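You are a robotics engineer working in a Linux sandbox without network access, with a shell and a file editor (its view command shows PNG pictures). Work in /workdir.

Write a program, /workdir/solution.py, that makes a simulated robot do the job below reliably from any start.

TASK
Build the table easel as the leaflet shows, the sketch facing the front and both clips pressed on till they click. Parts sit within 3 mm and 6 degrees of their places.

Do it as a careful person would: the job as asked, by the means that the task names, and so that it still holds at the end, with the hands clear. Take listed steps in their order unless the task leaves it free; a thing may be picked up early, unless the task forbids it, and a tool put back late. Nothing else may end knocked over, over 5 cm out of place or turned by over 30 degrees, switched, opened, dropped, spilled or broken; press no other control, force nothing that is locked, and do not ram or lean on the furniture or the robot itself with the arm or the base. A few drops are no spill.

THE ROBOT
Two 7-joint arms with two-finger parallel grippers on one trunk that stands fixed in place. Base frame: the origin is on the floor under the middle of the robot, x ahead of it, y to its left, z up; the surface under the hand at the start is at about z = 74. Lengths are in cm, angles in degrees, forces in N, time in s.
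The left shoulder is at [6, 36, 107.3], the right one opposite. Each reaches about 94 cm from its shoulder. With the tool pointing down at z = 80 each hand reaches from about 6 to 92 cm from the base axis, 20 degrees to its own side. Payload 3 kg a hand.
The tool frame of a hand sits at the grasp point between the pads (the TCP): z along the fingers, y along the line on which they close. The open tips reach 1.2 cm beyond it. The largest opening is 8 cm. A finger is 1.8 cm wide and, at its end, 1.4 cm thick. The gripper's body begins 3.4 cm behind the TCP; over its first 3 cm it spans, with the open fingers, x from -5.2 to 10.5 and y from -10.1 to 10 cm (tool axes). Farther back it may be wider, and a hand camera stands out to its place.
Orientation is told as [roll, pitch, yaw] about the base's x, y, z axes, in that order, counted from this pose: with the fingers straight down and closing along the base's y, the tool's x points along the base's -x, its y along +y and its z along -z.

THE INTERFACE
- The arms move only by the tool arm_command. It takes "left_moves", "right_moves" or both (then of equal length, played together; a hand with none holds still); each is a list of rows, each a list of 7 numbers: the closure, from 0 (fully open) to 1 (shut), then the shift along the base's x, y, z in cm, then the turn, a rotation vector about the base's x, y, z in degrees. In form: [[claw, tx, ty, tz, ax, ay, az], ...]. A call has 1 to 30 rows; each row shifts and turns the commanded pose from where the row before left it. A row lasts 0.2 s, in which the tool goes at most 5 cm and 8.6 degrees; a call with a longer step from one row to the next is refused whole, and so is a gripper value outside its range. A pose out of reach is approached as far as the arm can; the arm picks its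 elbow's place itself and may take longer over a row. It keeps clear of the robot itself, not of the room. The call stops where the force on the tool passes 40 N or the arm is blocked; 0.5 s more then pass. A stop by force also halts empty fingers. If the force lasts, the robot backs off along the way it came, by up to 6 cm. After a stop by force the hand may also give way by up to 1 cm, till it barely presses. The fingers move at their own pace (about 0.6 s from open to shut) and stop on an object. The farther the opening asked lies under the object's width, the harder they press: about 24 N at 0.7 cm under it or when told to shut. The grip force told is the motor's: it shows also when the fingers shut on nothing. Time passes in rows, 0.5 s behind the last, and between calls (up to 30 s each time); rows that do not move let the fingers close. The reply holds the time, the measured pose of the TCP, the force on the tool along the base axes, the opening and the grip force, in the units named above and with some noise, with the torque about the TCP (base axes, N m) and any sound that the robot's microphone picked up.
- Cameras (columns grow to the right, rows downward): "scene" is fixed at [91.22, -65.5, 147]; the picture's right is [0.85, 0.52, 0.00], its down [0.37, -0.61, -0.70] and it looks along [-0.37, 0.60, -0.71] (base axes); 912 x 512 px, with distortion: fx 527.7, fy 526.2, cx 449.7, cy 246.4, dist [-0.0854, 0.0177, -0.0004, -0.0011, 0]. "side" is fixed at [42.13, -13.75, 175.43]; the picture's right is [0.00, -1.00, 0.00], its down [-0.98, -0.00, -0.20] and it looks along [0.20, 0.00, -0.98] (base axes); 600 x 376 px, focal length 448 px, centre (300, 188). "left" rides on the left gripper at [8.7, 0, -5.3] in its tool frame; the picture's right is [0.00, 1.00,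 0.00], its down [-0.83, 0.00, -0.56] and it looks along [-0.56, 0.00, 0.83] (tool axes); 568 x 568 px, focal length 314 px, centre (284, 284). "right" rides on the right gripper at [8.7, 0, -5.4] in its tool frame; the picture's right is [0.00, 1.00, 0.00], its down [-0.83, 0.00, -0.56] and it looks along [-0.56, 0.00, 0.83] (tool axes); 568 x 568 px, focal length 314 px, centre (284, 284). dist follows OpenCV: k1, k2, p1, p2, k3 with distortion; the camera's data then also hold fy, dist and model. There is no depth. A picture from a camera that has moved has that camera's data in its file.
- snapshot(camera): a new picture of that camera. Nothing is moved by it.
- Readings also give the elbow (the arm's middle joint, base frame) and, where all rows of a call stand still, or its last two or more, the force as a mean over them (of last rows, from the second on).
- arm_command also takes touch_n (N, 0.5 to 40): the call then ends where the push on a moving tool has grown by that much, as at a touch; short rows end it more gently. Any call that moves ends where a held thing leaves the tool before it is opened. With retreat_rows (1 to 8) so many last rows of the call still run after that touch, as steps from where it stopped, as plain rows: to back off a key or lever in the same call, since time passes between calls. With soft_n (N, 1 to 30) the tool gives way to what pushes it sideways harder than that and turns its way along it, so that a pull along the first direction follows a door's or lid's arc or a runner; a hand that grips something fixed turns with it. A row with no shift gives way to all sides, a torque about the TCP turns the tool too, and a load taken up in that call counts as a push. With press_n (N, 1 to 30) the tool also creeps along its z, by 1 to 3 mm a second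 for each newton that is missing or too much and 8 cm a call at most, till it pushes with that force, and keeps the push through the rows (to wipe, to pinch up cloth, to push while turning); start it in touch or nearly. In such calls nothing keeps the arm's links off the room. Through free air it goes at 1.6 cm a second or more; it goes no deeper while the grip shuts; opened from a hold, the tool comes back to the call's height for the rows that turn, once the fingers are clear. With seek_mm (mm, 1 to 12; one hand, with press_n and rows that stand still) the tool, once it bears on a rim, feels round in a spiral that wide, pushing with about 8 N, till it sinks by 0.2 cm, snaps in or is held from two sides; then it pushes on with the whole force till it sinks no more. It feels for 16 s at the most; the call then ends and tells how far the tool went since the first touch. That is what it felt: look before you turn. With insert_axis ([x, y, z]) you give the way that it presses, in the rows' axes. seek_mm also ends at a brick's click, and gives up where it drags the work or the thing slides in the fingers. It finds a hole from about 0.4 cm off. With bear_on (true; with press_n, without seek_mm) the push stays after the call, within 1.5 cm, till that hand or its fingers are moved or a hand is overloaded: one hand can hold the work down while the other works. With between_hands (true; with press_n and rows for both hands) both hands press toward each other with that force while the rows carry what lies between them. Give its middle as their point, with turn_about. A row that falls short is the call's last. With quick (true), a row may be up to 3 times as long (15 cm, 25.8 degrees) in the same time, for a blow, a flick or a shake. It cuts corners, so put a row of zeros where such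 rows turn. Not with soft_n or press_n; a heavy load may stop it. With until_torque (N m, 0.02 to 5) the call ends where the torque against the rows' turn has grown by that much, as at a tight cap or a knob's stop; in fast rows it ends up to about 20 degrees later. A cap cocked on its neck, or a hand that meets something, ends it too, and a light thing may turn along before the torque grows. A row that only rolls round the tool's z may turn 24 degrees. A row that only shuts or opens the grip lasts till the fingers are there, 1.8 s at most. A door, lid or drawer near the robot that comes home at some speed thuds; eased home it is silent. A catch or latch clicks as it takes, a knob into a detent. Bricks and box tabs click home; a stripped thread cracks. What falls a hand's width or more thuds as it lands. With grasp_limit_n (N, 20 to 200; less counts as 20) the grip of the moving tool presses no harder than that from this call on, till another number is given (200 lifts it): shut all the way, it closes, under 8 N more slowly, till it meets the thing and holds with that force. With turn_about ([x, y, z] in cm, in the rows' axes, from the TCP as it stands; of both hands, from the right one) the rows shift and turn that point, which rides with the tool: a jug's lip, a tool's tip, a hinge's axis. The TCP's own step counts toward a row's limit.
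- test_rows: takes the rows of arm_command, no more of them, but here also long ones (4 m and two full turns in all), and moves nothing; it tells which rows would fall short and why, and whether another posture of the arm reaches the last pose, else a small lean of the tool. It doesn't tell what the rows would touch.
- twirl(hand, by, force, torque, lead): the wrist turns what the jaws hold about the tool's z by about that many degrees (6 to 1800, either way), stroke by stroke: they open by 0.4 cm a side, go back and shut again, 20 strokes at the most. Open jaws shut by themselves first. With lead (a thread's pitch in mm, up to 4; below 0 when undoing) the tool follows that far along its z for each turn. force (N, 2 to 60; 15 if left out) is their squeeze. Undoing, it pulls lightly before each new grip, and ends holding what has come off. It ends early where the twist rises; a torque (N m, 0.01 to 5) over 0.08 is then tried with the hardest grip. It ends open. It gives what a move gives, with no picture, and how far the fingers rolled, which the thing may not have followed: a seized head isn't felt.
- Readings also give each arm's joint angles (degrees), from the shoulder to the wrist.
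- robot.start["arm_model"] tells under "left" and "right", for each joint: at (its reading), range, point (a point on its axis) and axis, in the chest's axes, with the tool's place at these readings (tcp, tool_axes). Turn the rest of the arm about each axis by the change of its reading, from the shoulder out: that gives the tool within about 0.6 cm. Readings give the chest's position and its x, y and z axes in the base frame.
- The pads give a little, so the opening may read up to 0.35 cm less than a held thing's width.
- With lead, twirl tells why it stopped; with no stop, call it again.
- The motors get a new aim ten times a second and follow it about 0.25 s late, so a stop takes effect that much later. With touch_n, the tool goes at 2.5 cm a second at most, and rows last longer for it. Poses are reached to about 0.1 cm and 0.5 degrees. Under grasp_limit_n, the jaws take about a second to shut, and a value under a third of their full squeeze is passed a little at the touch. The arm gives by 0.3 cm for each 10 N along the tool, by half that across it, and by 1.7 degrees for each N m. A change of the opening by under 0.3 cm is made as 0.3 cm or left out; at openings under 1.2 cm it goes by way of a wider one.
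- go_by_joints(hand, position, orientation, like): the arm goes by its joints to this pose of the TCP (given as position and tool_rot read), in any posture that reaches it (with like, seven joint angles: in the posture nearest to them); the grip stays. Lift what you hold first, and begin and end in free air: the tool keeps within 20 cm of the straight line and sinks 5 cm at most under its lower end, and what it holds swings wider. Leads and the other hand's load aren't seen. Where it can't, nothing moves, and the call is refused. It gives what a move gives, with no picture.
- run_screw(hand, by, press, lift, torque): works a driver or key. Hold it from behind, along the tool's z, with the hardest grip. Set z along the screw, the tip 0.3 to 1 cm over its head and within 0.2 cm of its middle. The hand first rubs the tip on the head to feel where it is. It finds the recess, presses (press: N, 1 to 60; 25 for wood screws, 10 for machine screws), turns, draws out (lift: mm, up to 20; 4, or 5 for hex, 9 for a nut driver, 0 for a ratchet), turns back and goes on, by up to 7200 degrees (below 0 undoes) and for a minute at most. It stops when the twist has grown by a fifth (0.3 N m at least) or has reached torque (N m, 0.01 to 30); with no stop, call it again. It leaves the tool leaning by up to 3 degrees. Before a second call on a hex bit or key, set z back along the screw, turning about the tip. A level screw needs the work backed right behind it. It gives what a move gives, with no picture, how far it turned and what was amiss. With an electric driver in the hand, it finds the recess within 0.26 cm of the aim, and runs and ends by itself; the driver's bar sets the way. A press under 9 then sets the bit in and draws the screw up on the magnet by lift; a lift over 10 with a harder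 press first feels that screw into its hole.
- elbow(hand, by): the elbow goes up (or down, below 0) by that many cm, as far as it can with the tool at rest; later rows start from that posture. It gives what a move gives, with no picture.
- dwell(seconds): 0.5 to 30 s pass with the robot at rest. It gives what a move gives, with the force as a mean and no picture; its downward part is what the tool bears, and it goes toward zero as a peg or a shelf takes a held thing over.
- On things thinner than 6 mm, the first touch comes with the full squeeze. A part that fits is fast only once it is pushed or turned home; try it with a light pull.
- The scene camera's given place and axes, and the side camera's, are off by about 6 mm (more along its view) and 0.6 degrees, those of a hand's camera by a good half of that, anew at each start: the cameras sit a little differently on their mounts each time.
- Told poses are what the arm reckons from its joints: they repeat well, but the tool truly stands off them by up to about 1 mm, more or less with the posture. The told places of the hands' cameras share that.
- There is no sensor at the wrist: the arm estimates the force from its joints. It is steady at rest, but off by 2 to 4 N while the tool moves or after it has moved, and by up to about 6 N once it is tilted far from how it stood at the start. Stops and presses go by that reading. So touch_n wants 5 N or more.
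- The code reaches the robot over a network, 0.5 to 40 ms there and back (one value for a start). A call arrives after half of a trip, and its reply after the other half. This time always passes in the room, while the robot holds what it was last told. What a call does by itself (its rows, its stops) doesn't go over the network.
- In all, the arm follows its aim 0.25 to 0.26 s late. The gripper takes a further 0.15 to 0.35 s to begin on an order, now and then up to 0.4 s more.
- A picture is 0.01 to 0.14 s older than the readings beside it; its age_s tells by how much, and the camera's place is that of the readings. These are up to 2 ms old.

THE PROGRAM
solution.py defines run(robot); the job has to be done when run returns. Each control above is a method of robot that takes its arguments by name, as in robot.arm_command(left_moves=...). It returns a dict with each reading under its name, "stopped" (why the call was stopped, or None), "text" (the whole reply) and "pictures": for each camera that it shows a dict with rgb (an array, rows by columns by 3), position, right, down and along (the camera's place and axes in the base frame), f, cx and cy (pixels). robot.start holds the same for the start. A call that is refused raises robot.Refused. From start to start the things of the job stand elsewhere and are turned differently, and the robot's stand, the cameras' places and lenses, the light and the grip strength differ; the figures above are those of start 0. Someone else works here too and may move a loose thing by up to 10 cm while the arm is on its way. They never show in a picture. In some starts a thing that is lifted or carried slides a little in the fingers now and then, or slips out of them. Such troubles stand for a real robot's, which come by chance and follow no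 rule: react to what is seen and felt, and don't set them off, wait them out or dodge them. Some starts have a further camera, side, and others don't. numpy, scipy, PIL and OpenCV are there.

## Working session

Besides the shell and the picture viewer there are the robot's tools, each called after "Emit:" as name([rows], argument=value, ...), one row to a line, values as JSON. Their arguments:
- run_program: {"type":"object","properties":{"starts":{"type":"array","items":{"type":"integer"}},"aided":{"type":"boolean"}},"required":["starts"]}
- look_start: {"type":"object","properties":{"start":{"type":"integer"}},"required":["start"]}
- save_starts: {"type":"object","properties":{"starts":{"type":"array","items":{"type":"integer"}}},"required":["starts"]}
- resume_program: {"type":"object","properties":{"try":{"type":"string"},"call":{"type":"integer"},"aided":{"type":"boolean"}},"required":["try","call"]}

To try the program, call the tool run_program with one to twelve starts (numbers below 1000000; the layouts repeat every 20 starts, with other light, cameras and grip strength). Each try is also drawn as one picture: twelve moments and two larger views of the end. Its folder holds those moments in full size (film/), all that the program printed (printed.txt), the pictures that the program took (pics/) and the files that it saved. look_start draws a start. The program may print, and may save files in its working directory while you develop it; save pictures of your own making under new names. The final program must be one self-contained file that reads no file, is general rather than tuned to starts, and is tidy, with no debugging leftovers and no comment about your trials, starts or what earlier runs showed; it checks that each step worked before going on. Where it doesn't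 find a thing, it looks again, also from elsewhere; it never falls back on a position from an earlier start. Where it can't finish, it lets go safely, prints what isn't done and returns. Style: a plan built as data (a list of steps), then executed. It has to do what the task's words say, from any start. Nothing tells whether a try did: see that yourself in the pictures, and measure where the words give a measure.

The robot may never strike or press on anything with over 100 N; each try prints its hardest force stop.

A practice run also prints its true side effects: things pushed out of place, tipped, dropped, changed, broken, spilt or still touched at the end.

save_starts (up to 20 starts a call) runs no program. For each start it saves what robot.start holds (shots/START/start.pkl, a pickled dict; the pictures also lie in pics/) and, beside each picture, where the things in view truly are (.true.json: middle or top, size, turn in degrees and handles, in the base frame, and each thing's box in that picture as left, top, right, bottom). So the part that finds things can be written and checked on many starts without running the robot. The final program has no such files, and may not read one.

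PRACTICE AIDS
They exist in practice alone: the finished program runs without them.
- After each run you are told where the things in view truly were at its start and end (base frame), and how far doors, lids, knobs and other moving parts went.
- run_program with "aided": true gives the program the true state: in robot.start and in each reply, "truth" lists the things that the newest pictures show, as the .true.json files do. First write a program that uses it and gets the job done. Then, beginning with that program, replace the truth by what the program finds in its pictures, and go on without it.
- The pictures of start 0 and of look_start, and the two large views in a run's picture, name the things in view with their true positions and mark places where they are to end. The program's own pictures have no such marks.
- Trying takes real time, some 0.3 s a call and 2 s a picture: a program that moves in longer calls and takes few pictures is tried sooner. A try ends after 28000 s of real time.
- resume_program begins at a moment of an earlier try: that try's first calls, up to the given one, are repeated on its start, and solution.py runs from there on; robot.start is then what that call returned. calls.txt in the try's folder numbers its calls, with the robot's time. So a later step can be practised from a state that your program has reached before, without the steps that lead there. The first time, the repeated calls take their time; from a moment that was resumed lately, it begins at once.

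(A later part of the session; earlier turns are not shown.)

```bash
cd /workdir; cat src/j_work.py
```

```text
# ---------------------------------------------------------------------------- handling the parts

# Offsets along the easel's x and y that are tried in turn when a part bears on a rim, in steps of its play there.
NUDGES = np.array([(0, 0), (0, 0), (0.8, 0.8), (-0.8, -0.8), (0.8, -0.8), (-0.8, 0.8), (0, 0), (1.6, 0), (0, 1.6),
                   (-1.6, 0), (0, -1.6), (1.6, 1.6), (-1.6, -1.6), (1.6, -1.6), (-1.6, 1.6), (2.7, 2.7), (-2.7, -2.7)])
# How much higher one notch of a bar is held while the other one enters.
TILT = 0.7


class Builder(Bench):
    """Carries out the steps of the plan."""

    def __init__(self, robot):
        super().__init__(robot)
        self.in_work, self.dead_ends, self.found_free = None, 0, {}

    def next_step(self):
        """Of two like parts, the one for the farther seat comes first, so that none is carried over the other."""
        peers = [step for step in self.undone() if step.number == self.undone()[0].number]
        parts = self.loose_parts(peers[0].kind)
        if not (parts and self.all_of(BASE)):
            return peers[0]
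        return max(peers, key=lambda step: np.linalg.norm(self.seat(step)[:3, 3] - parts[0].middle()))

    def loose_parts(self, kind):
        return [thing for thing in self.all_of(kind) if thing not in self.seated.values()]

    def advance(self, step):
        """Makes the next move of a step: brings its part to the seat, to the other hand or to the table."""
        self.in_work = next((thing for thing in self.things if thing.hand), None)
        self.dead_ends += 1
        thing, source, move = self.choose(step)
        self.in_work, self.dead_ends = thing, 0
        note("way", step.name, move.action, move.hand.name, move.grip.tool[:3, 3], move.grip.width, lean(move.site.tool(move.grip)),
             move.site.frame[:3, 3], move.onward and move.onward.tool[:3, 3])
        try:
            self.carry_out(move, thing, source, step)
        except Trouble:
            thing.setbacks.append(move._replace(site=None))
            raise

    def carry_out(self, move, thing, source, step):
        self.park(move.hand.partner)
        if move.action == "drag":
            return self.drag(move.hand, thing, move.grip, source, move.site)
        if move.action == "hoist":
            return self.hoist(move.hand, thing, move.grip, move.site)
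        if thing.hand is None:
            self.take(move.hand, thing, move.grip, source)
        if move.action == "hand over":
            self.hand_over(thing, move)
        elif move.action == "set down":
            self.set_down(thing, move)
        else:
            self.put_in(thing, move, step)

    def choose(self, step):
        """The part to use for a step, where it comes from, and its next move."""
        held = [thing for thing in self.things if thing.hand]
        if held and held[0].kind is not step.kind:
            return held[0], None, self.move_aside(held[0])
        for thing, source in () if held else self.soon_shut_in(step):
            for _, move in self.into_the_open(thing, source):
                return thing, source, move
        parts = held or self.loose_parts(step.kind)
        if not parts:
            raise Trouble(f"the {step.kind.name} is not to be seen")
        seat, out, cases = self.seat(step), self.base.pose[:3, :3] @ step.out, []
        for thing in parts:
            room = self.room(thing)
            source = InHand(thing, room) if held else Site(
                thing.kind, thing.pose, room, taking=True, setbacks=thing.setbacks)
            seats = [Site(step.kind, seat @ twin, room, out, step.rims[0].height + 0.5) for twin in step.kind.twins]
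            cases.append((thing, source, self.plans(thing, source, seats)))
        for results in zip(*(plans for _, _, plans in cases)):
            found = [(cost + np.linalg.norm(thing.middle() - seat[:3, 3]) / 12, thing, source, move)
                     for (thing, source, _), moves in zip(cases, results) for cost, move in moves]
            if found:
                return min(found, key=lambda entry: entry[0])[1:]
        raise Trouble(f"no grip leads from where the {step.kind.name} is to its seat")

    def soon_shut_in(self, step):
        """The parts of later steps that the growing easel will put out of the hands' way, with their sites."""
        for thing in self.things:
            later = [other for other in self.undone() if other.kind is thing.kind is not step.kind]
            unmoved = np.linalg.norm(thing.middle() - self.found_free.get(thing, 0)) < 1
            if later and thing in self.loose_parts(thing.kind) and not unmoved and len(thing.setbacks) < 3:
                before = self.undone()[:self.undone().index(later[0])]
                used = [part for other in before for part in self.loose_parts(other.kind)]
                then = self.room(thing, *used).plus(*self.outlines(before))
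                if shortlist(self.hands, Site(thing.kind, thing.pose, then, taking=True), 1):
                    self.found_free[thing] = thing.middle()
                else:
                    yield thing, Site(thing.kind, thing.pose, self.room(thing), taking=True, setbacks=thing.setbacks)

    def plans(self, thing, source, seats):
        """The first moves of ever more roundabout ways from a source to a seat."""
        hands, steady, spots_for = self.hands, thing.kind not in (SIDE, BOARD), functools.partial(self.spots, thing)
        if not thing.hand or failures(thing.setbacks, thing.hand, thing.grip) < 2:
            yield direct(hands, source, seats)
        if steady:
            yield by_way_of(hands, source, seats, np.eye(4), spots_for)
        yield from_hand_to_hand(hands, source, seats)
        yield from_hand_to_hand(hands, source, seats, and_back=True)
        for way in ways_up(thing.kind, 0) if steady else [np.eye(4)]:
            yield by_way_of(hands, source, seats, way, spots_for)
        if thing.hand:
            yield direct(hands, source, seats)
        yield self.into_the_open(thing, source)
        if not thing.hand:
            yield hoisted(hands, source) or dragged(hands, source, self.bare)
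            weak = Site(thing.kind, thing.pose, source.room, taking=True, hold=WEDGED)
            yield from_hand_to_hand(hands, weak, seats) or from_hand_to_hand(hands, weak, seats, and_back=True)

    def into_the_open(self, thing, source):
        """The move that brings a part to a free spot on the table, as nearly upright as its grip allows."""
        for ways in ([np.eye(4)], ways_up(thing.kind, 0), ways_up(thing.kind, -1)):
            found = [entry for way in ways for each in tipped(thing.kind, way)
                     for entry in setting_down(self.hands, source, each, functools.partial(self.spots, thing))]
            if found:
                return [min(found, key=lambda entry: entry[0])]
        return []

    def move_aside(self, thing):
        found = self.into_the_open(thing, InHand(thing, self.room(thing)))
        if not found:
            raise Trouble(f"there is no place to set the {thing.kind.name} down")
        return found[0][1]

    def finish(self):
        """Sets down what is still held and takes the hands clear."""
        for thing in [thing for thing in self.things if thing.hand]:
            hand = thing.hand
            with contextlib.suppress(Trouble):
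                self.set_down(thing, self.move_aside(thing))
            if thing.hand:
                with contextlib.suppress(Trouble):
                    hand.move(shifted(hand.tool, (TABLE - hand.tool[2, 3]) * Z), pace=0.5, touch_n=6)
                hand.open_to(thing.grip.width + 1.5)
                self.forget(thing)
                hand.move(hand.tool @ pose(-8 * Z), pace=1, touch_n=15)
        for hand in self.hands:
            with contextlib.suppress(Trouble):
                self.travel(hand, pose((44, 27 * hand.outward, 114), TOOL_DOWN))

    def recover(self, trouble):
        """Gets the hands free after a trouble and finds out how things stand."""
        thing, place = self.in_work, self.in_work and self.in_work.middle()
        for hand in self.hands:
            hand.stay(2)
            if self.held(hand) and not self.holds(hand):
                self.forget(self.held(hand))
                hand.move(shifted(hand.tool, 4 * Z), pace=1, touch_n=15)
        if not (thing in self.things and thing.hand):
            return self.review(place, thing)
        self.inspect_hold(thing)
        if isinstance(trouble, Mislaid) or len(thing.setbacks) % 2 == 0:
            self.review()

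    def post_watcher(self, thing, place, tool):
        """Brings the free hand to where it will see what the holding hand can't: how the part sits along the pads.

        Gives the hands that can watch the part when it is at this place and the holding hand at this pose.
        """
        hand, watcher = thing.hand, thing.hand.partner
        posture = hand.chain.solve([tool], [hand.posture])[0][0]
        room = self.with_arm(self.room(), hand).plus(arm_points(hand.chain, posture, tool, hand.gap))
        hiders = [(other.kind.solid, other.pose) for other in self.things if other is not thing]
        hiders += [(GRIPPER, tool), (fingers(round(hand.gap, 1)), tool)]
        for lookout in lookouts(watcher, room, hiders, apply(place, thing.kind.outline[::5]), tool[:3, 0]):
            with contextlib.suppress(Trouble):
                self.travel(watcher, lookout)
                watcher.open_to(WIDEST)
                note("watcher", apply(inverse(place), (lookout @ watcher.mount)[:3, 3]), lean(lookout))
                return [hand, watcher]
        return [hand]

    # ---- taking and letting go

    def holds(self, hand):
        return abs(hand.gap - self.held(hand).grip.width) < min(0.45, 0.7 * self.held(hand).grip.width)

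    def check_hold(self, hand):
        if not self.holds(hand):
            raise Trouble("the part has slipped out")

    def come_up(self, hand, thing, grip, site, freedom=at_rest):
        """Brings a hand before a part and measures the part from there; gives that pose and the one at the part."""
        approach = inverse(site.tool(grip)) @ site.empty_way(grip)[1][-1]
        hand.closure = 1 - site.gap(grip) / WIDEST
        self.travel(hand, site.tool(grip) @ approach)
        there = self.relocate(thing, hand.look(), freedom, wary=len(thing.setbacks) < 2)
        if not there or apart(thing.kind, thing.pose, site.frame) > 0.6:
            raise Trouble("the part is not where it was")
        goal = thing.pose @ grip.closing
        hand.move(goal @ approach, goal @ pose((0, 0, -3.5)), pace=3)
        return goal @ approach, goal

    def grasp(self, hand, thing, grip, site, freedom=at_rest):
        before, goal = self.come_up(hand, thing, grip, site, freedom)
        if not hand.move(goal, pace=0.5, touch_n=8, settle=1) and self.relocate(thing, hand.look(), freedom):
            hand.move(thing.pose @ grip.closing, settle=1)
            if grip.rock != FIRM:
                hand.open_to(grip.width + 0.1)
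            hand.open_to(0)
            note("gripped", hand.gap, hand.readings[hand.name + "_grip_force"], hand.force)
            if abs(hand.gap - grip.width) < (0.45 if grip.rock == WEDGED else 0.3):
                thing.frame, thing.hand, thing.grip = inverse(grip.tool), hand, grip
                return
            hand.open_to(site.gap(grip))
        hand.move(before, pace=1.5)
        raise Trouble("the fingers did not get round the part")

    def drag(self, hand, thing, press, source, site):
        """Slides a part over the table under the fingertips."""
        before, goal = self.come_up(hand, thing, press, source)
        hand.move(goal, pace=1)
        if hand.move(shifted(goal, -1.5 * Z), pace=0.15, touch_n=5):
            end = site.tool(press)
            hand.move(shifted(end, Z * (hand.tool - end)[2, 3]), pace=0.3, press_n=7, insert_axis=[0.0, 0.0, -1.0])
            thing.frame = settled(thing.kind, site.frame)
        hand.aim = hand.tool
        lifted = shifted(hand.tool, 0.5 * Z)
        hand.move(lifted, lifted @ inverse(goal) @ before, pace=1.5, settle=1)
        if not self.relocate(thing, hand.look(), wary=True):
            raise Trouble("the part did not follow the fingers")

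    def take(self, hand, thing, grip, site):
        self.grasp(hand, thing, grip, site)
        shift = hand.tool[:3, 3] - site.tool(grip)[:3, 3]
        lifts = [pose(tool[:3, 3] + shift, hand.tool[:3, :3]) for tool in site.loaded_way(grip)[1]]
        hand.move(lifts[0], pace=0.6)
        hand.move(*lifts[1:], pace=3)

    def hoist(self, hand, thing, grip, site):
        """Lifts the board by an ear. It swings down about it, as far as the friction of the pads allows."""
        self.take(hand, thing, grip, site)
        ear, tilt = (0, 0, 15.3), np.degrees(np.arctan2(-thing.pose[2, 1], thing.pose[2, 2]))
        thing.frame = thing.frame @ pose(ear, turn(X, tilt - np.clip(tilt, -33, 33))) @ inverse(pose(ear))
        thing.grip = grip._replace(tool=inverse(thing.frame))
        self.inspect_hold(thing)

    def inspect_hold(self, thing):
        self.measure_hold(thing, [hand.look() for hand in self.post_watcher(thing, thing.pose, thing.hand.tool)])

    def measure_hold(self, thing, views):
        self.check_hold(thing.hand)
        down = -thing.hand.tool[2, :3] * (1, 0, 1)
        starts = [np.r_[slide * down, 0, np.radians(tip), 0] for slide, tip in (
            (0, 0), (1.1, 0), (2.2, 0), (3.3, 0), (0, 12), (0, -12), (0, 24), (0, -24))]
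        return self.refit(thing, views, in_fingers(thing, 0.05, 0.5), *(in_fingers(thing, 0.5, 5, at) for at in starts))

    def let_go(self, hand, grip, site):
        back = inverse(site.tool(grip)) @ site.empty_way(grip)[1][-1]
        start = hand.aim
        hand.open_to(site.gap(grip))
        hand.move(start @ pose((0, 0, -2.5)), pace=0.8)
        hand.move(start @ back, pace=3, settle=1)

    def set_down(self, thing, move):
        hand, grip, site = move.hand, move.grip, move.site
        self.travel(hand, site.loaded_way(grip)[1][-1])
        self.measure_hold(thing, [hand.look()])
        goal = site.frame @ inverse(thing.frame)
        hand.move(shifted(goal, 1.2 * Z), pace=2)
        hand.move(shifted(goal, -0.2 * Z), pace=0.15, touch_n=6, settle=1)
        thing.hand, thing.frame = None, settled(thing.kind, site.frame)
        self.let_go(hand, grip, site)
        if not self.relocate(thing, hand.look()):
            raise Trouble("the part did not stay where it was set down")

    def hand_over(self, thing, move):
        giver, taker, grip, site = move.hand, move.hand.partner, move.grip, move.site
        self.travel(giver, site.tool(grip))
        self.measure_hold(thing, [giver.look()])
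        thing.pass_to(None)
        try:
            meeting = Site(thing.kind, thing.pose, self.with_arm(site.room.eased(), giver), taking=True)
            if meeting.cost(taker, move.onward, loaded=False) == np.inf:
                raise Trouble("the hands have no room to meet")
            self.grasp(taker, thing, move.onward, meeting, loose)
        except Trouble:
            thing.pass_to(giver)
            raise
        self.let_go(giver, grip, site)
        self.park(giver)

    # ---- putting in

    def put_in(self, thing, move, step):
        hand = thing.hand
        fitting = Fitting(self, thing, step, move)
        fitting.line_up()
        try:
            fitting.feed()
        except Trouble:
            if not (step.press and hand.clicked):
                if self.holds(hand):
                    fitting.draw_out()
                raise
        if step.press:
            self.pressed_on.add(step.name)
            with contextlib.suppress(Trouble):
                fitting.centre(next(other for other in PLAN if other.kind is BOARD))
        thing.pass_to(None)
        self.let_go(hand, fitting.grip, fitting.site)
        self.check_seat(thing, step, [watcher.look() for watcher in fitting.watchers])

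    def check_seat(self, thing, step, views):
        """Makes sure that a part has stayed in its seat after the fingers have left it."""
        self.measure_easel(views)
        seat = self.seat(step)
        support = self.refit(thing, views, in_seat(thing, seat), loose(thing, 0.4, 3))
        note("released", support, to_twist(inverse(seat) @ thing.pose @ nearest_twin(step.kind, thing.pose, seat)) * (1, 1, 1, 57.3, 57.3, 57.3))
        if support < 0.55 or not self.sits(thing, step):
            raise Trouble("the part is not in its seat")
        self.seated[step.name] = thing


class Fitting:
    """One part on its way into its seat, watched by the hand that holds it and, from the side, by the other."""

    def __init__(self, builder, thing, step, move):
        self.builder, self.thing, self.hand, self.step = builder, thing, thing.hand, step
        self.grip, self.site = move.grip, move.site
        self.twin = nearest_twin(step.kind, builder.seat(step), move.site.frame)
        self.watchers = [self.hand]
        self.seat = self.spread = None

    def measure(self, roughly=False):
        builder, views = self.builder, [watcher.look() for watcher in self.watchers]
        if not builder.measure_easel(views, roughly=roughly):
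            raise Mislaid("the easel is not where it was")
        builder.measure_hold(self.thing, views)
        builder.measure_easel(views, self.thing)
        self.seat = builder.seat(self.step)
        planned, actual = builder.bearings(self.step)
        along = apply(inverse(builder.base.pose @ self.step.seat), planned)[:, 0]
        self.spread = np.polyfit(along, apply(inverse(self.seat), actual)[:, 0] - along, 1)[0]
        note("at", self.heights(), self.miss(), 12 * self.spread)

    def miss(self):
        part = self.thing.pose @ inverse(self.twin)
        return np.array([apply(inverse(self.seat) @ part, (x, 0, 0))[:2] - (x * (1 + self.spread), 0) for x in self.step.notches])

    def heights(self, tool=None):
        """How far the part's notches, or its foot, stand above their places."""
        part = (self.hand.tool if tool is None else tool) @ self.thing.frame @ inverse(self.twin)
        feet = np.outer(self.step.notches, X)
        return (apply(part, feet) - apply(self.seat, feet)) @ self.site.out

    def tool_for(self, heights, notch=0.0, nudge=(0, 0)):
        """The tool's pose with the notches at these heights, and the one at x = `notch` just over its bearer."""
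        tilt = turn(Y, np.degrees((heights[0] - heights[-1]) / 12))
        aside = self.seat[:3, :2] @ np.add(nudge, (notch * self.spread, 0))
        part = shifted(self.seat @ self.step.entry @ pose(axes=tilt), np.mean(heights) * self.site.out + aside)
        return part @ self.twin @ inverse(self.thing.frame)

    def way_in(self):
        """The poses from the seat outward, planned anew. If that fails by a hair, the plan made before will do."""
        room = self.builder.room(self.thing).eased()
        site = Site(self.step.kind, self.seat @ self.twin, room, self.site.out, self.site.depth)
        grips_now = InHand(self.thing, room).grips
        grip = next((grip for grip in grips_now if site.cost(self.hand, grip) < np.inf), None)
        if grip:
            self.grip, self.site = grip, site
        elif np.greater(difference(site.tool(grips_now[0]), self.site.tool(self.grip)), (0.4, 3)).any():
            raise Trouble("there is no room for the hand at the seat")
        return self.site.loaded_way(self.grip)[1]

    def line_up(self):
        """Brings the part to just over its seat."""
        builder, hand = self.builder, self.hand
        self.seat = builder.seat(self.step)
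        above = [shifted(self.way_in()[-1], height * Z) for height in (3, 1.5, 0)]
        builder.travel(hand, above[hand.chain.solve(above, margin=3.0)[1].argmax()])
        self.measure(roughly=True)
        with contextlib.suppress(Trouble):
            self.way_in()
        at_rim = shifted(self.seat, self.step.rims[-1].height * self.site.out)
        self.watchers = builder.post_watcher(self.thing, at_rim, self.site.tool(self.grip))
        self.measure(roughly=True)
        way = self.way_in()
        hand.move(way[-1], pace=1.5)
        if hand.move(*reversed(way), pace=0.5, touch_n=10, settle=1):
            hand.move(way[-1], pace=0.5, touch_n=20)
            raise Mislaid("something is in the way")

    def feed(self):
        """Takes the part past the rims of its seat one by one, and then home."""
        step, tries = self.step, Counter()
        self.hand.clicked = False
        while not (step.press and self.hand.clicked):
            self.measure()
            ahead = [rim for rim in step.rims for height in self.heights() if height > rim.height - 0.15]
            if tries[0] and self.heights().max() < 0.15 and not step.press:
                break
            if tries[len(ahead)] == (len(NUDGES) if ahead else 4):
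                raise Trouble("the part does not go in")
            if ahead:
                self.pass_rim(ahead[0], NUDGES[tries[len(ahead)]] * ahead[0].play + (0, ahead[0].aside))
            else:
                self.push_home()
            tries[len(ahead)] += 1

    def pass_rim(self, rim, nudge):
        """Lowers the part a little way past a rim. A bar is tilted, so as to enter one notch at a time."""
        hand, notches = self.hand, np.array(self.step.notches)
        outside = self.heights() > rim.height - 0.15
        first = np.where(outside, self.heights(self.seat @ self.twin @ self.thing.grip.tool), np.inf).argmin()
        floor = max([other.height + 0.3 for other in self.step.rims if other.height < rim.height], default=0)
        roof = min([other.height - 0.3 for other in self.step.rims if other.height > rim.height], default=np.inf)

        def tool_at(over):
            height = rim.height + over
            heights = np.where(outside, min(height + TILT, roof), np.clip(height - TILT, floor, rim.height - 0.3))
            heights[first] = height
            return self.tool_for(heights, notches[first], nudge)

        note("rim", rim.height, first, nudge)
        if self.heights()[first] < rim.height + 0.4:
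            hand.move(tool_at(0.6), pace=0.3, touch_n=15)
        for over in (0.5, 0.2, -0.35):
            touched = hand.creep(tool_at(over))
            if touched:
                break
        note("down", over, touched, self.heights(), self.miss(), hand.force)

    def push_home(self):
        """Takes the part right down. A rail or the ledge brings the sides upright on the way."""
        hand, level = self.hand, np.ones(len(self.step.notches))
        sway = -self.off_centre(self.step) * (len(level) > 1), 0
        if not hand.creep(self.tool_for(0.25 * level, nudge=sway)):
            hand.creep(self.tool_for(-0.25 * level, nudge=sway), touch_n=9)
        note("home", 0, self.heights(), self.miss(), hand.force, sway)
        for force in self.step.press:
            if not hand.clicked and self.heights().max() < 0.28:
                hand.stay(12, press_n=force, insert_axis=[float(v) for v in -self.site.out])
                note("pressed", force, hand.clicked, self.heights(), self.miss(), hand.force)
        if self.step.press and not hand.clicked:
            hand.move(self.tool_for((self.step.rims[-1].height + 0.6) * level), pace=0.3)

    def off_centre(self, step):
        """How far a step's part, or else its seat, stands to the right of its place in the plan."""
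        there = self.builder.seated[step.name].pose if step.name in self.builder.seated else self.seat
        return (inverse(self.builder.base.pose @ step.seat) @ there)[0, 3]

    def centre(self, step):
        """Pressing can push the board aside: slides it back to the middle by the clip that is now fast on it."""
        self.hand.stay(2)
        self.hand.aim = self.hand.tool
        for _ in range(5):
            self.measure()
            note("centre", self.off_centre(step), self.off_centre(self.step))
            if abs(self.off_centre(step)) < 0.05:
                return
            self.hand.creep(shifted(self.hand.tool, -1.4 * self.off_centre(step) * self.seat[:3, 0]))

    def draw_out(self):
        """Takes the part out of its seat again, held level so that it lifts nothing with it."""
        level = np.ones(len(self.step.notches))
        for height in (self.heights().max(), self.step.rims[0].height + 1.5):
            self.hand.move(self.tool_for(height * level), pace=0.2, touch_n=15)
```

```bash
cd /workdir; cat src/a_geometry.py src/b_parts.py src/k_plan.py
```

```text
"""Builds the table easel: sides, rails, ledge, board, clips and cup, in the leaflet's order.

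The hand cameras find the parts by colour, then fit the edges of their models. Every part is
measured again in the fingers, against its seat, before it is put in, and checked afterwards.
Lengths are in cm and poses are 4 x 4 matrices.
"""
import contextlib
import functools
import itertools
from collections import Counter, namedtuple

import cv2
import numpy as np
from scipy import ndimage
from scipy.spatial import cKDTree
from scipy.spatial.distance import cdist
from scipy.spatial.transform import Rotation

# ---------------------------------------------------------------------------- poses

X, Y, Z = np.eye(3)
TOOL_DOWN = np.diag([-1.0, 1.0, -1.0])


def pose(position=(0, 0, 0), axes=np.eye(3)):
    result = np.eye(4)
    result[:3, :3], result[:3, 3] = axes, position
    return result


def turn(axis, degrees):
    return Rotation.from_rotvec(np.radians(degrees) * np.asarray(axis, float)).as_matrix()


def inverse(frame):
    return pose(-frame[:3, :3].T @ frame[:3, 3], frame[:3, :3].T)


def apply(frame, points):
    return np.asarray(points, float) @ frame[:3, :3].T + frame[:3, 3]


def shifted(frame, shift):
    return pose(frame[:3, 3] + shift, frame[:3, :3])


def from_twist(twist):
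    """Pose from a shift and a rotation vector in radians."""
    return pose(twist[:3], Rotation.from_rotvec(twist[3:]).as_matrix())


def to_twist(frame):
    return np.r_[frame[:3, 3], Rotation.from_matrix(frame[:3, :3]).as_rotvec()]


def rigid(frame):
    """The same pose, rid of the rounding errors that repeated products pile up."""
    return from_twist(to_twist(frame))


def difference(a, b):
    """Distance in cm and angle in degrees between two poses."""
    twist = to_twist(inverse(a) @ b)
    return np.linalg.norm(twist[:3]), np.degrees(np.linalg.norm(twist[3:]))


def unit(vector):
    return vector / np.maximum(np.linalg.norm(vector, axis=-1, keepdims=True), 1e-9)


# ---------------------------------------------------------------------------- solids

BLOCK_EDGES = [(i, i | bit) for bit in (1, 2, 4) for i in range(8) if not i & bit]
BLOCK_FACES = [[i for i in range(8) if bool(i & bit) == far] for bit in (4, 2, 1) for far in (False, True)]


def block(x, y, z):
    """The eight corners of a box with the given ranges."""
    return np.array(list(itertools.product(x, y, z)), float)


def taper(x, y, z, top_x=None, top_y=None):
    """A block whose second z face has other ranges than its first."""
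    corners = block(x, y, z)
    corners[1::2] = block(top_x or x, top_y or y, z)[1::2]
    return corners


def carved(x, y, height, pockets):
    """Blocks of a slab with pockets, each given as (x range, y range, height of its floor)."""
    blocks = []
    cuts = sorted({*x, *(v for pocket in pockets for v in pocket[0])})
    for strip in zip(cuts, cuts[1:]):
        start = y[0]
        for _, span, floor in sorted((p for p in pockets if p[0][0] < np.mean(strip) < p[0][1]),
                                     key=lambda p: p[1]):
            blocks += [block(strip, (start, span[0]), (0, height)), block(strip, span, (0, floor))]
            start = span[1]
        blocks.append(block(strip, (start, y[1]), (0, height)))
    return [b for b in blocks if np.ptp(b, axis=0).min() > 1e-6]


def around(middle, width):
    return middle - width / 2, middle + width / 2


class Solid:
    """A union of convex blocks."""

    def __init__(self, blocks):
        self.blocks = np.array(blocks)
        faces = self.blocks[:, BLOCK_FACES]
        normals = unit(np.cross(faces[:, :, 3] - faces[:, :, 0], faces[:, :, 2] - faces[:, :, 1]))
        outward = faces.mean(2) - self.blocks.mean(1)[:, None]
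        self.normals = normals * np.sign((normals * outward).sum(-1, keepdims=True))
        self.offsets = (self.normals * faces.mean(2)).sum(-1)
        self.corners = self.blocks.reshape(-1, 3)
        self.low, self.high = self.corners.min(0), self.corners.max(0)
        self.box, self.middle = block(*zip(self.low, self.high)), (self.low + self.high) / 2
        self.radius = np.linalg.norm(self.high - self.low) / 2

    def distance(self, points):
        """A lower bound of each point's distance from the solid, negative inside."""
        beyond = np.asarray(points) @ self.normals.reshape(-1, 3).T - self.offsets.ravel()
        return beyond.reshape(*beyond.shape[:-1], *self.offsets.shape).max(-1).min(-1)

    def hit(self, origin, rays):
        """Where each ray first enters the solid, in lengths of that ray."""
        slope = rays @ self.normals.reshape(-1, 3).T
        slope[np.abs(slope) < 1e-9] = 1e-9
        at = (self.offsets.ravel() - self.normals.reshape(-1, 3) @ origin) / slope
        enter = np.where(slope < 0, at, -np.inf).reshape(len(rays), -1, 6).max(-1)
        leave = np.where(slope > 0, at, np.inf).reshape(len(rays), -1, 6).min(-1)
        return np.where((leave - enter > 5e-4) & (enter > 0), enter, np.inf).min(-1)

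    def skin(self, spacing):
        """Points on the outer surface and their normals."""
        points, normals = [], []
        for corners, face_normals in zip(self.blocks, self.normals):
            for face, normal in zip(BLOCK_FACES, face_normals):
                a, b, c, d = corners[face]
                u, v = ((np.arange(n) + 0.5) / n for n in
                        np.ceil(np.linalg.norm([b - a, c - a], axis=1) / spacing))
                u, v = (w.reshape(-1, 1) for w in np.meshgrid(u, v))
                grid = (a * (1 - u) + b * u) * (1 - v) + (c * (1 - u) + d * u) * v
                grid = grid[self.distance(grid + 0.01 * normal) > 0]
                points.append(grid)
                normals.append(np.tile(normal, (len(grid), 1)))
        return np.vstack(points), np.vstack(normals)

    def creases(self):
        """The straight edges of the surface, as pairs of ends, and the way in which each one juts out."""
        angles = (np.arange(16) + 0.5) * np.pi / 8
        lines = {}
        for corners in self.blocks:
            for i, j in BLOCK_EDGES:
                way = unit(corners[j] - corners[i])
                length = np.linalg.norm(corners[j] - corners[i])
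                cuts = np.unique(np.clip((self.corners - corners[i]) @ way, 0, length).round(5))
                u = unit(np.cross(way, np.eye(3)[np.abs(way).argmin()]))
                ring = 0.01 * (np.outer(np.cos(angles), u) + np.outer(np.sin(angles), np.cross(way, u)))
                for a, b in zip(cuts, cuts[1:]):
                    inside = self.distance(corners[i] + way * (a + b) / 2 + ring) < 0
                    if inside.sum() not in (0, 7, 8, 9, 16):
                        at, jut = corners[i] @ way, -unit(ring[inside].sum(0)) * (inside.sum() < 8)
                        key = tuple(np.r_[way, corners[i] - at * way, jut].round(4) + 0.0)
                        lines.setdefault(key, []).append([at + a, at + b])
        edges, juts = [], []
        for key, spans in lines.items():
            merged = []
            for a, b in sorted(spans):
                if merged and a <= merged[-1][1] + 1e-3:
                    merged[-1][1] = max(merged[-1][1], b)
                else:
                    merged.append([a, b])
            edges += [np.array(key[3:6]) + np.outer(span, key[:3]) for span in merged]
            juts += [key[6:]] * len(merged)
        return np.array(edges), np.array(juts)

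    def outline(self, spacing):
        """Points along all edges and over the faces, for clearance tests."""
        edges = [np.linspace(a, b, int(np.linalg.norm(b - a) / spacing) + 2) for a, b in self.creases()[0]]
        return np.vstack(edges + [self.skin(2 * spacing)[0]])


def flipped(blocks, height):
    return [b[[1, 0, 3, 2, 5, 4, 7, 6]] * (1, 1, -1) + (0, 0, height) for b in blocks]


def mirrored(blocks):
    return blocks + [b[[2, 3, 0, 1, 6, 7, 4, 5]] * (1, -1, 1) for b in blocks]


# ---------------------------------------------------------------------------- the kit

class Kind:
    """A sort of part. Its origin is under its middle; x runs to the easel's right, y to its back."""

    def __init__(self, name, colour, blocks, symmetry=1, sheet=None, rounding=0.04):
        self.name, self.colour, self.solid, self.rounding = name, colour, Solid(blocks), rounding
        self.edges, self.juts = self.solid.creases()
        self.skin, self.skin_normals = self.solid.skin(0.5)
        self.papered = np.zeros(len(self.skin), bool)
        if sheet is not None:
            self.edges = np.vstack([self.edges, sheet[[(0, 1), (1, 5), (5, 4), (4, 0)]]])
            self.juts = np.vstack([self.juts, np.zeros((4, 3))])
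            self.papered = Solid([sheet]).distance(self.skin) < 0
        self.outline = self.solid.outline(0.5)
        self.twins = [pose(axes=turn(Z, 360 * i / symmetry)) for i in range(symmetry)]

    def inset(self, edges, normals):
        """How far from the sharp edges the rounded ones appear, along these normals to the lines of sight."""
        jut = np.sqrt(2) * (self.juts[edges] * normals).sum(1)
        return self.rounding * np.where(np.abs(jut) > 1, np.sign(jut) - jut, -0.3 * jut)


THICK = around(0, 0.9)
BASE = Kind("base", "red wood", carved(around(0, 24), around(0, 15), 2.0, [
    (around(-8.5, 1.0), around(0, 12.1), 0.8),
    (around(3.5, 1.0), around(0, 12.1), 0.8),
    (around(9.2, 3.7), around(3.0, 3.7), 0.8)]), rounding=0.1)
SIDE = Kind("side", "pale wood", [
    block(THICK, (-6, -5.5), (0, 4.3)),
    block(THICK, (-5.5, 3.6), (0, 3.6)),
    taper(THICK, (-2.35, 3.6), (3.6, 13.6), top_y=(0.4, 3.6)),
    taper(THICK, (0.4, 1.7), (13.6, 15), top_y=(0.785, 1.7)),
    block(THICK, (2.7, 3.6), (13.6, 15)),
    block(THICK, (3.6, 4.3), (0, 4.6)),
    block(THICK, (4.3, 5.3), (0, 3.2)),
    block(THICK, (5.3, 6), (0, 4.6))])
RAIL = Kind("rail", "pale wood", flipped(carved(around(0, 16), THICK, 2.8, [
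    (around(x, 1.02), THICK, 1.4) for x in (-6, 6)]), 2.8), symmetry=2)
LEDGE = Kind("ledge", "red wood", flipped(carved(around(0, 19), around(0, 2.9), 1.6, [
    (around(x, 1.06), around(0, 2.9), 1.0) for x in (-6, 6)]), 1.6)
    + [b + (0, 0, 1.6) for b in carved(around(0, 19), (-1.45, 0.55), 0.7, [
        (around(0, 18.05), (-1.1, 0.2), 0.0)])])
BOARD = Kind("board", "brown wood", carved(around(0, 19), around(0, 0.6), 15.5, [
    (around(x, 3.2), around(0, 0.6), 15.0) for x in (-5.5, 5.5)]),
    sheet=block(around(0, 17.1), (-0.33, -0.29), (1.5, 14.45)), rounding=0.02)
CLIP = Kind("clip", "red", flipped(carved(around(0, 3), around(0, 1.3), 2.6, [
    (around(0, 3), around(0, 0.7), 1.2)]), 2.6), symmetry=2, rounding=0.12)
CUP = Kind("cup", "blue", carved(around(0, 3.6), around(0, 3.6), 6.0, [
    (around(0, 3.1), around(0, 3.1), 0.3)]), symmetry=4)
RACK = Kind("rack", "dark wood", carved(around(0, 17), around(0, 25), 1.8, [
    *((around(x, 1.04), around(5, 12.2), 0.6) for x in (-4, 4)),
    *((around(0, 16.2), around(y, 1.04), 0.8) for y in (-5, -10))]))
HOLDER = Kind("holder", "dark wood", carved(around(0, 20), around(0, 12), 2.0, [
    (around(0, 19.2), around(4, 0.74), 0.5)]) + [block(around(0, 14), around(-3.2, 0.6), (2, 4))])

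# What the stands are made to hold, and where.
STORED = {
    RACK: [(SIDE, pose((x, 5, 0.6))) for x in (-4, 4)] + [(RAIL, pose((0, y, 0.8))) for y in (-5, -10)],
    HOLDER: [(BOARD, pose((0, 4, 0.5)))] + [(CLIP, pose((x, -3.2, 2.6))) for x in (-4, 4)],
}


# ---------------------------------------------------------------------------- the plan

# number: that of the leaflet's step; seat: the part's pose in the base's frame; notches: where along its length
# it bears; out: the way in which it comes out of its seat; entry: how it is held off its seat while it goes in;
# press: the forces that are tried in turn till it clicks.
Step = namedtuple("Step", "number name kind seat rims notches out entry press", defaults=[(0,), Z, np.eye(4), ()])
# A height over the seat at which the part can catch, its play there along x and y, and how far back it is held.
Rim = namedtuple("Rim", "height play aside", defaults=[0.0])

LEAN = turn(X, -18.6)
BOARD_SEAT = pose((-2.5, -2.66, 5.4), LEAN) @ pose((0, -0.3, 0))
SOCKET_RIMS = [Rim(1.2, (0.06, 0.06))]
# A rail first catches the loose sides' prongs in its notches, and only then drops into theirs.
RAIL_RIMS = [Rim(2.8, (0.06, 0), aside=0.25), Rim(1.4, (0.05, 0.05))]
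CLIP_RIMS = [Rim(1.48, (0.03, 0.07)), Rim(0.5, (0.13, 0))]
PLAN = [
    Step(2, "left side", SIDE, pose((-8.5, 0, 0.8)), SOCKET_RIMS),
    Step(2, "right side", SIDE, pose((3.5, 0, 0.8)), SOCKET_RIMS),
    Step(3, "low rail", RAIL, pose((-2.5, 4.8, 2.6)), RAIL_RIMS, (-6, 6)),
    Step(4, "top rail", RAIL, pose((-2.5, 2.2, 13.0)), RAIL_RIMS, (-6, 6)),
    Step(5, "ledge", LEDGE, pose((-2.5, -3.95, 3.8)), [Rim(0.6, (0.08, 0.08))], (-6, 6)),
    Step(6, "board", BOARD, BOARD_SEAT, [Rim(0.7, (0, 0.1))], entry=pose((0, -0.04, 0), turn(X, 0.7))),
    Step(7, "left clip", CLIP, BOARD_SEAT @ pose((-5.5, 0, 13.52)), CLIP_RIMS, out=LEAN @ Z, press=(18, 30)),
    Step(7, "right clip", CLIP, BOARD_SEAT @ pose((5.5, 0, 13.52)), CLIP_RIMS, out=LEAN @ Z, press=(18, 30)),
    Step(8, "cup", CUP, pose((9.2, 3.0, 0.8)), SOCKET_RIMS),
]
MOST_MOVES, MOST_DEAD_ENDS = 14, 4


def note(*a):
    pass


def run(robot):
    builder, moves = Builder(robot), Counter()

    def attempt(work, *arguments):
        try:
            work(*arguments)
        except Trouble as trouble:
            print(f"Looking again, because {trouble}.")
            note("TROUBLE", trouble)
            with contextlib.suppress(Trouble):
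                builder.recover(trouble)

    attempt(builder.survey)
    while builder.undone() and moves[builder.undone()[0].name] < MOST_MOVES and builder.dead_ends < MOST_DEAD_ENDS:
        moves[builder.undone()[0].name] += 1
        attempt(builder.advance, builder.next_step())
        if not builder.undone():
            attempt(builder.review)
    builder.finish()
    left = ", ".join(step.name for step in builder.undone())
    print(f"Not done: {left}." if left else "The easel is built.")
```

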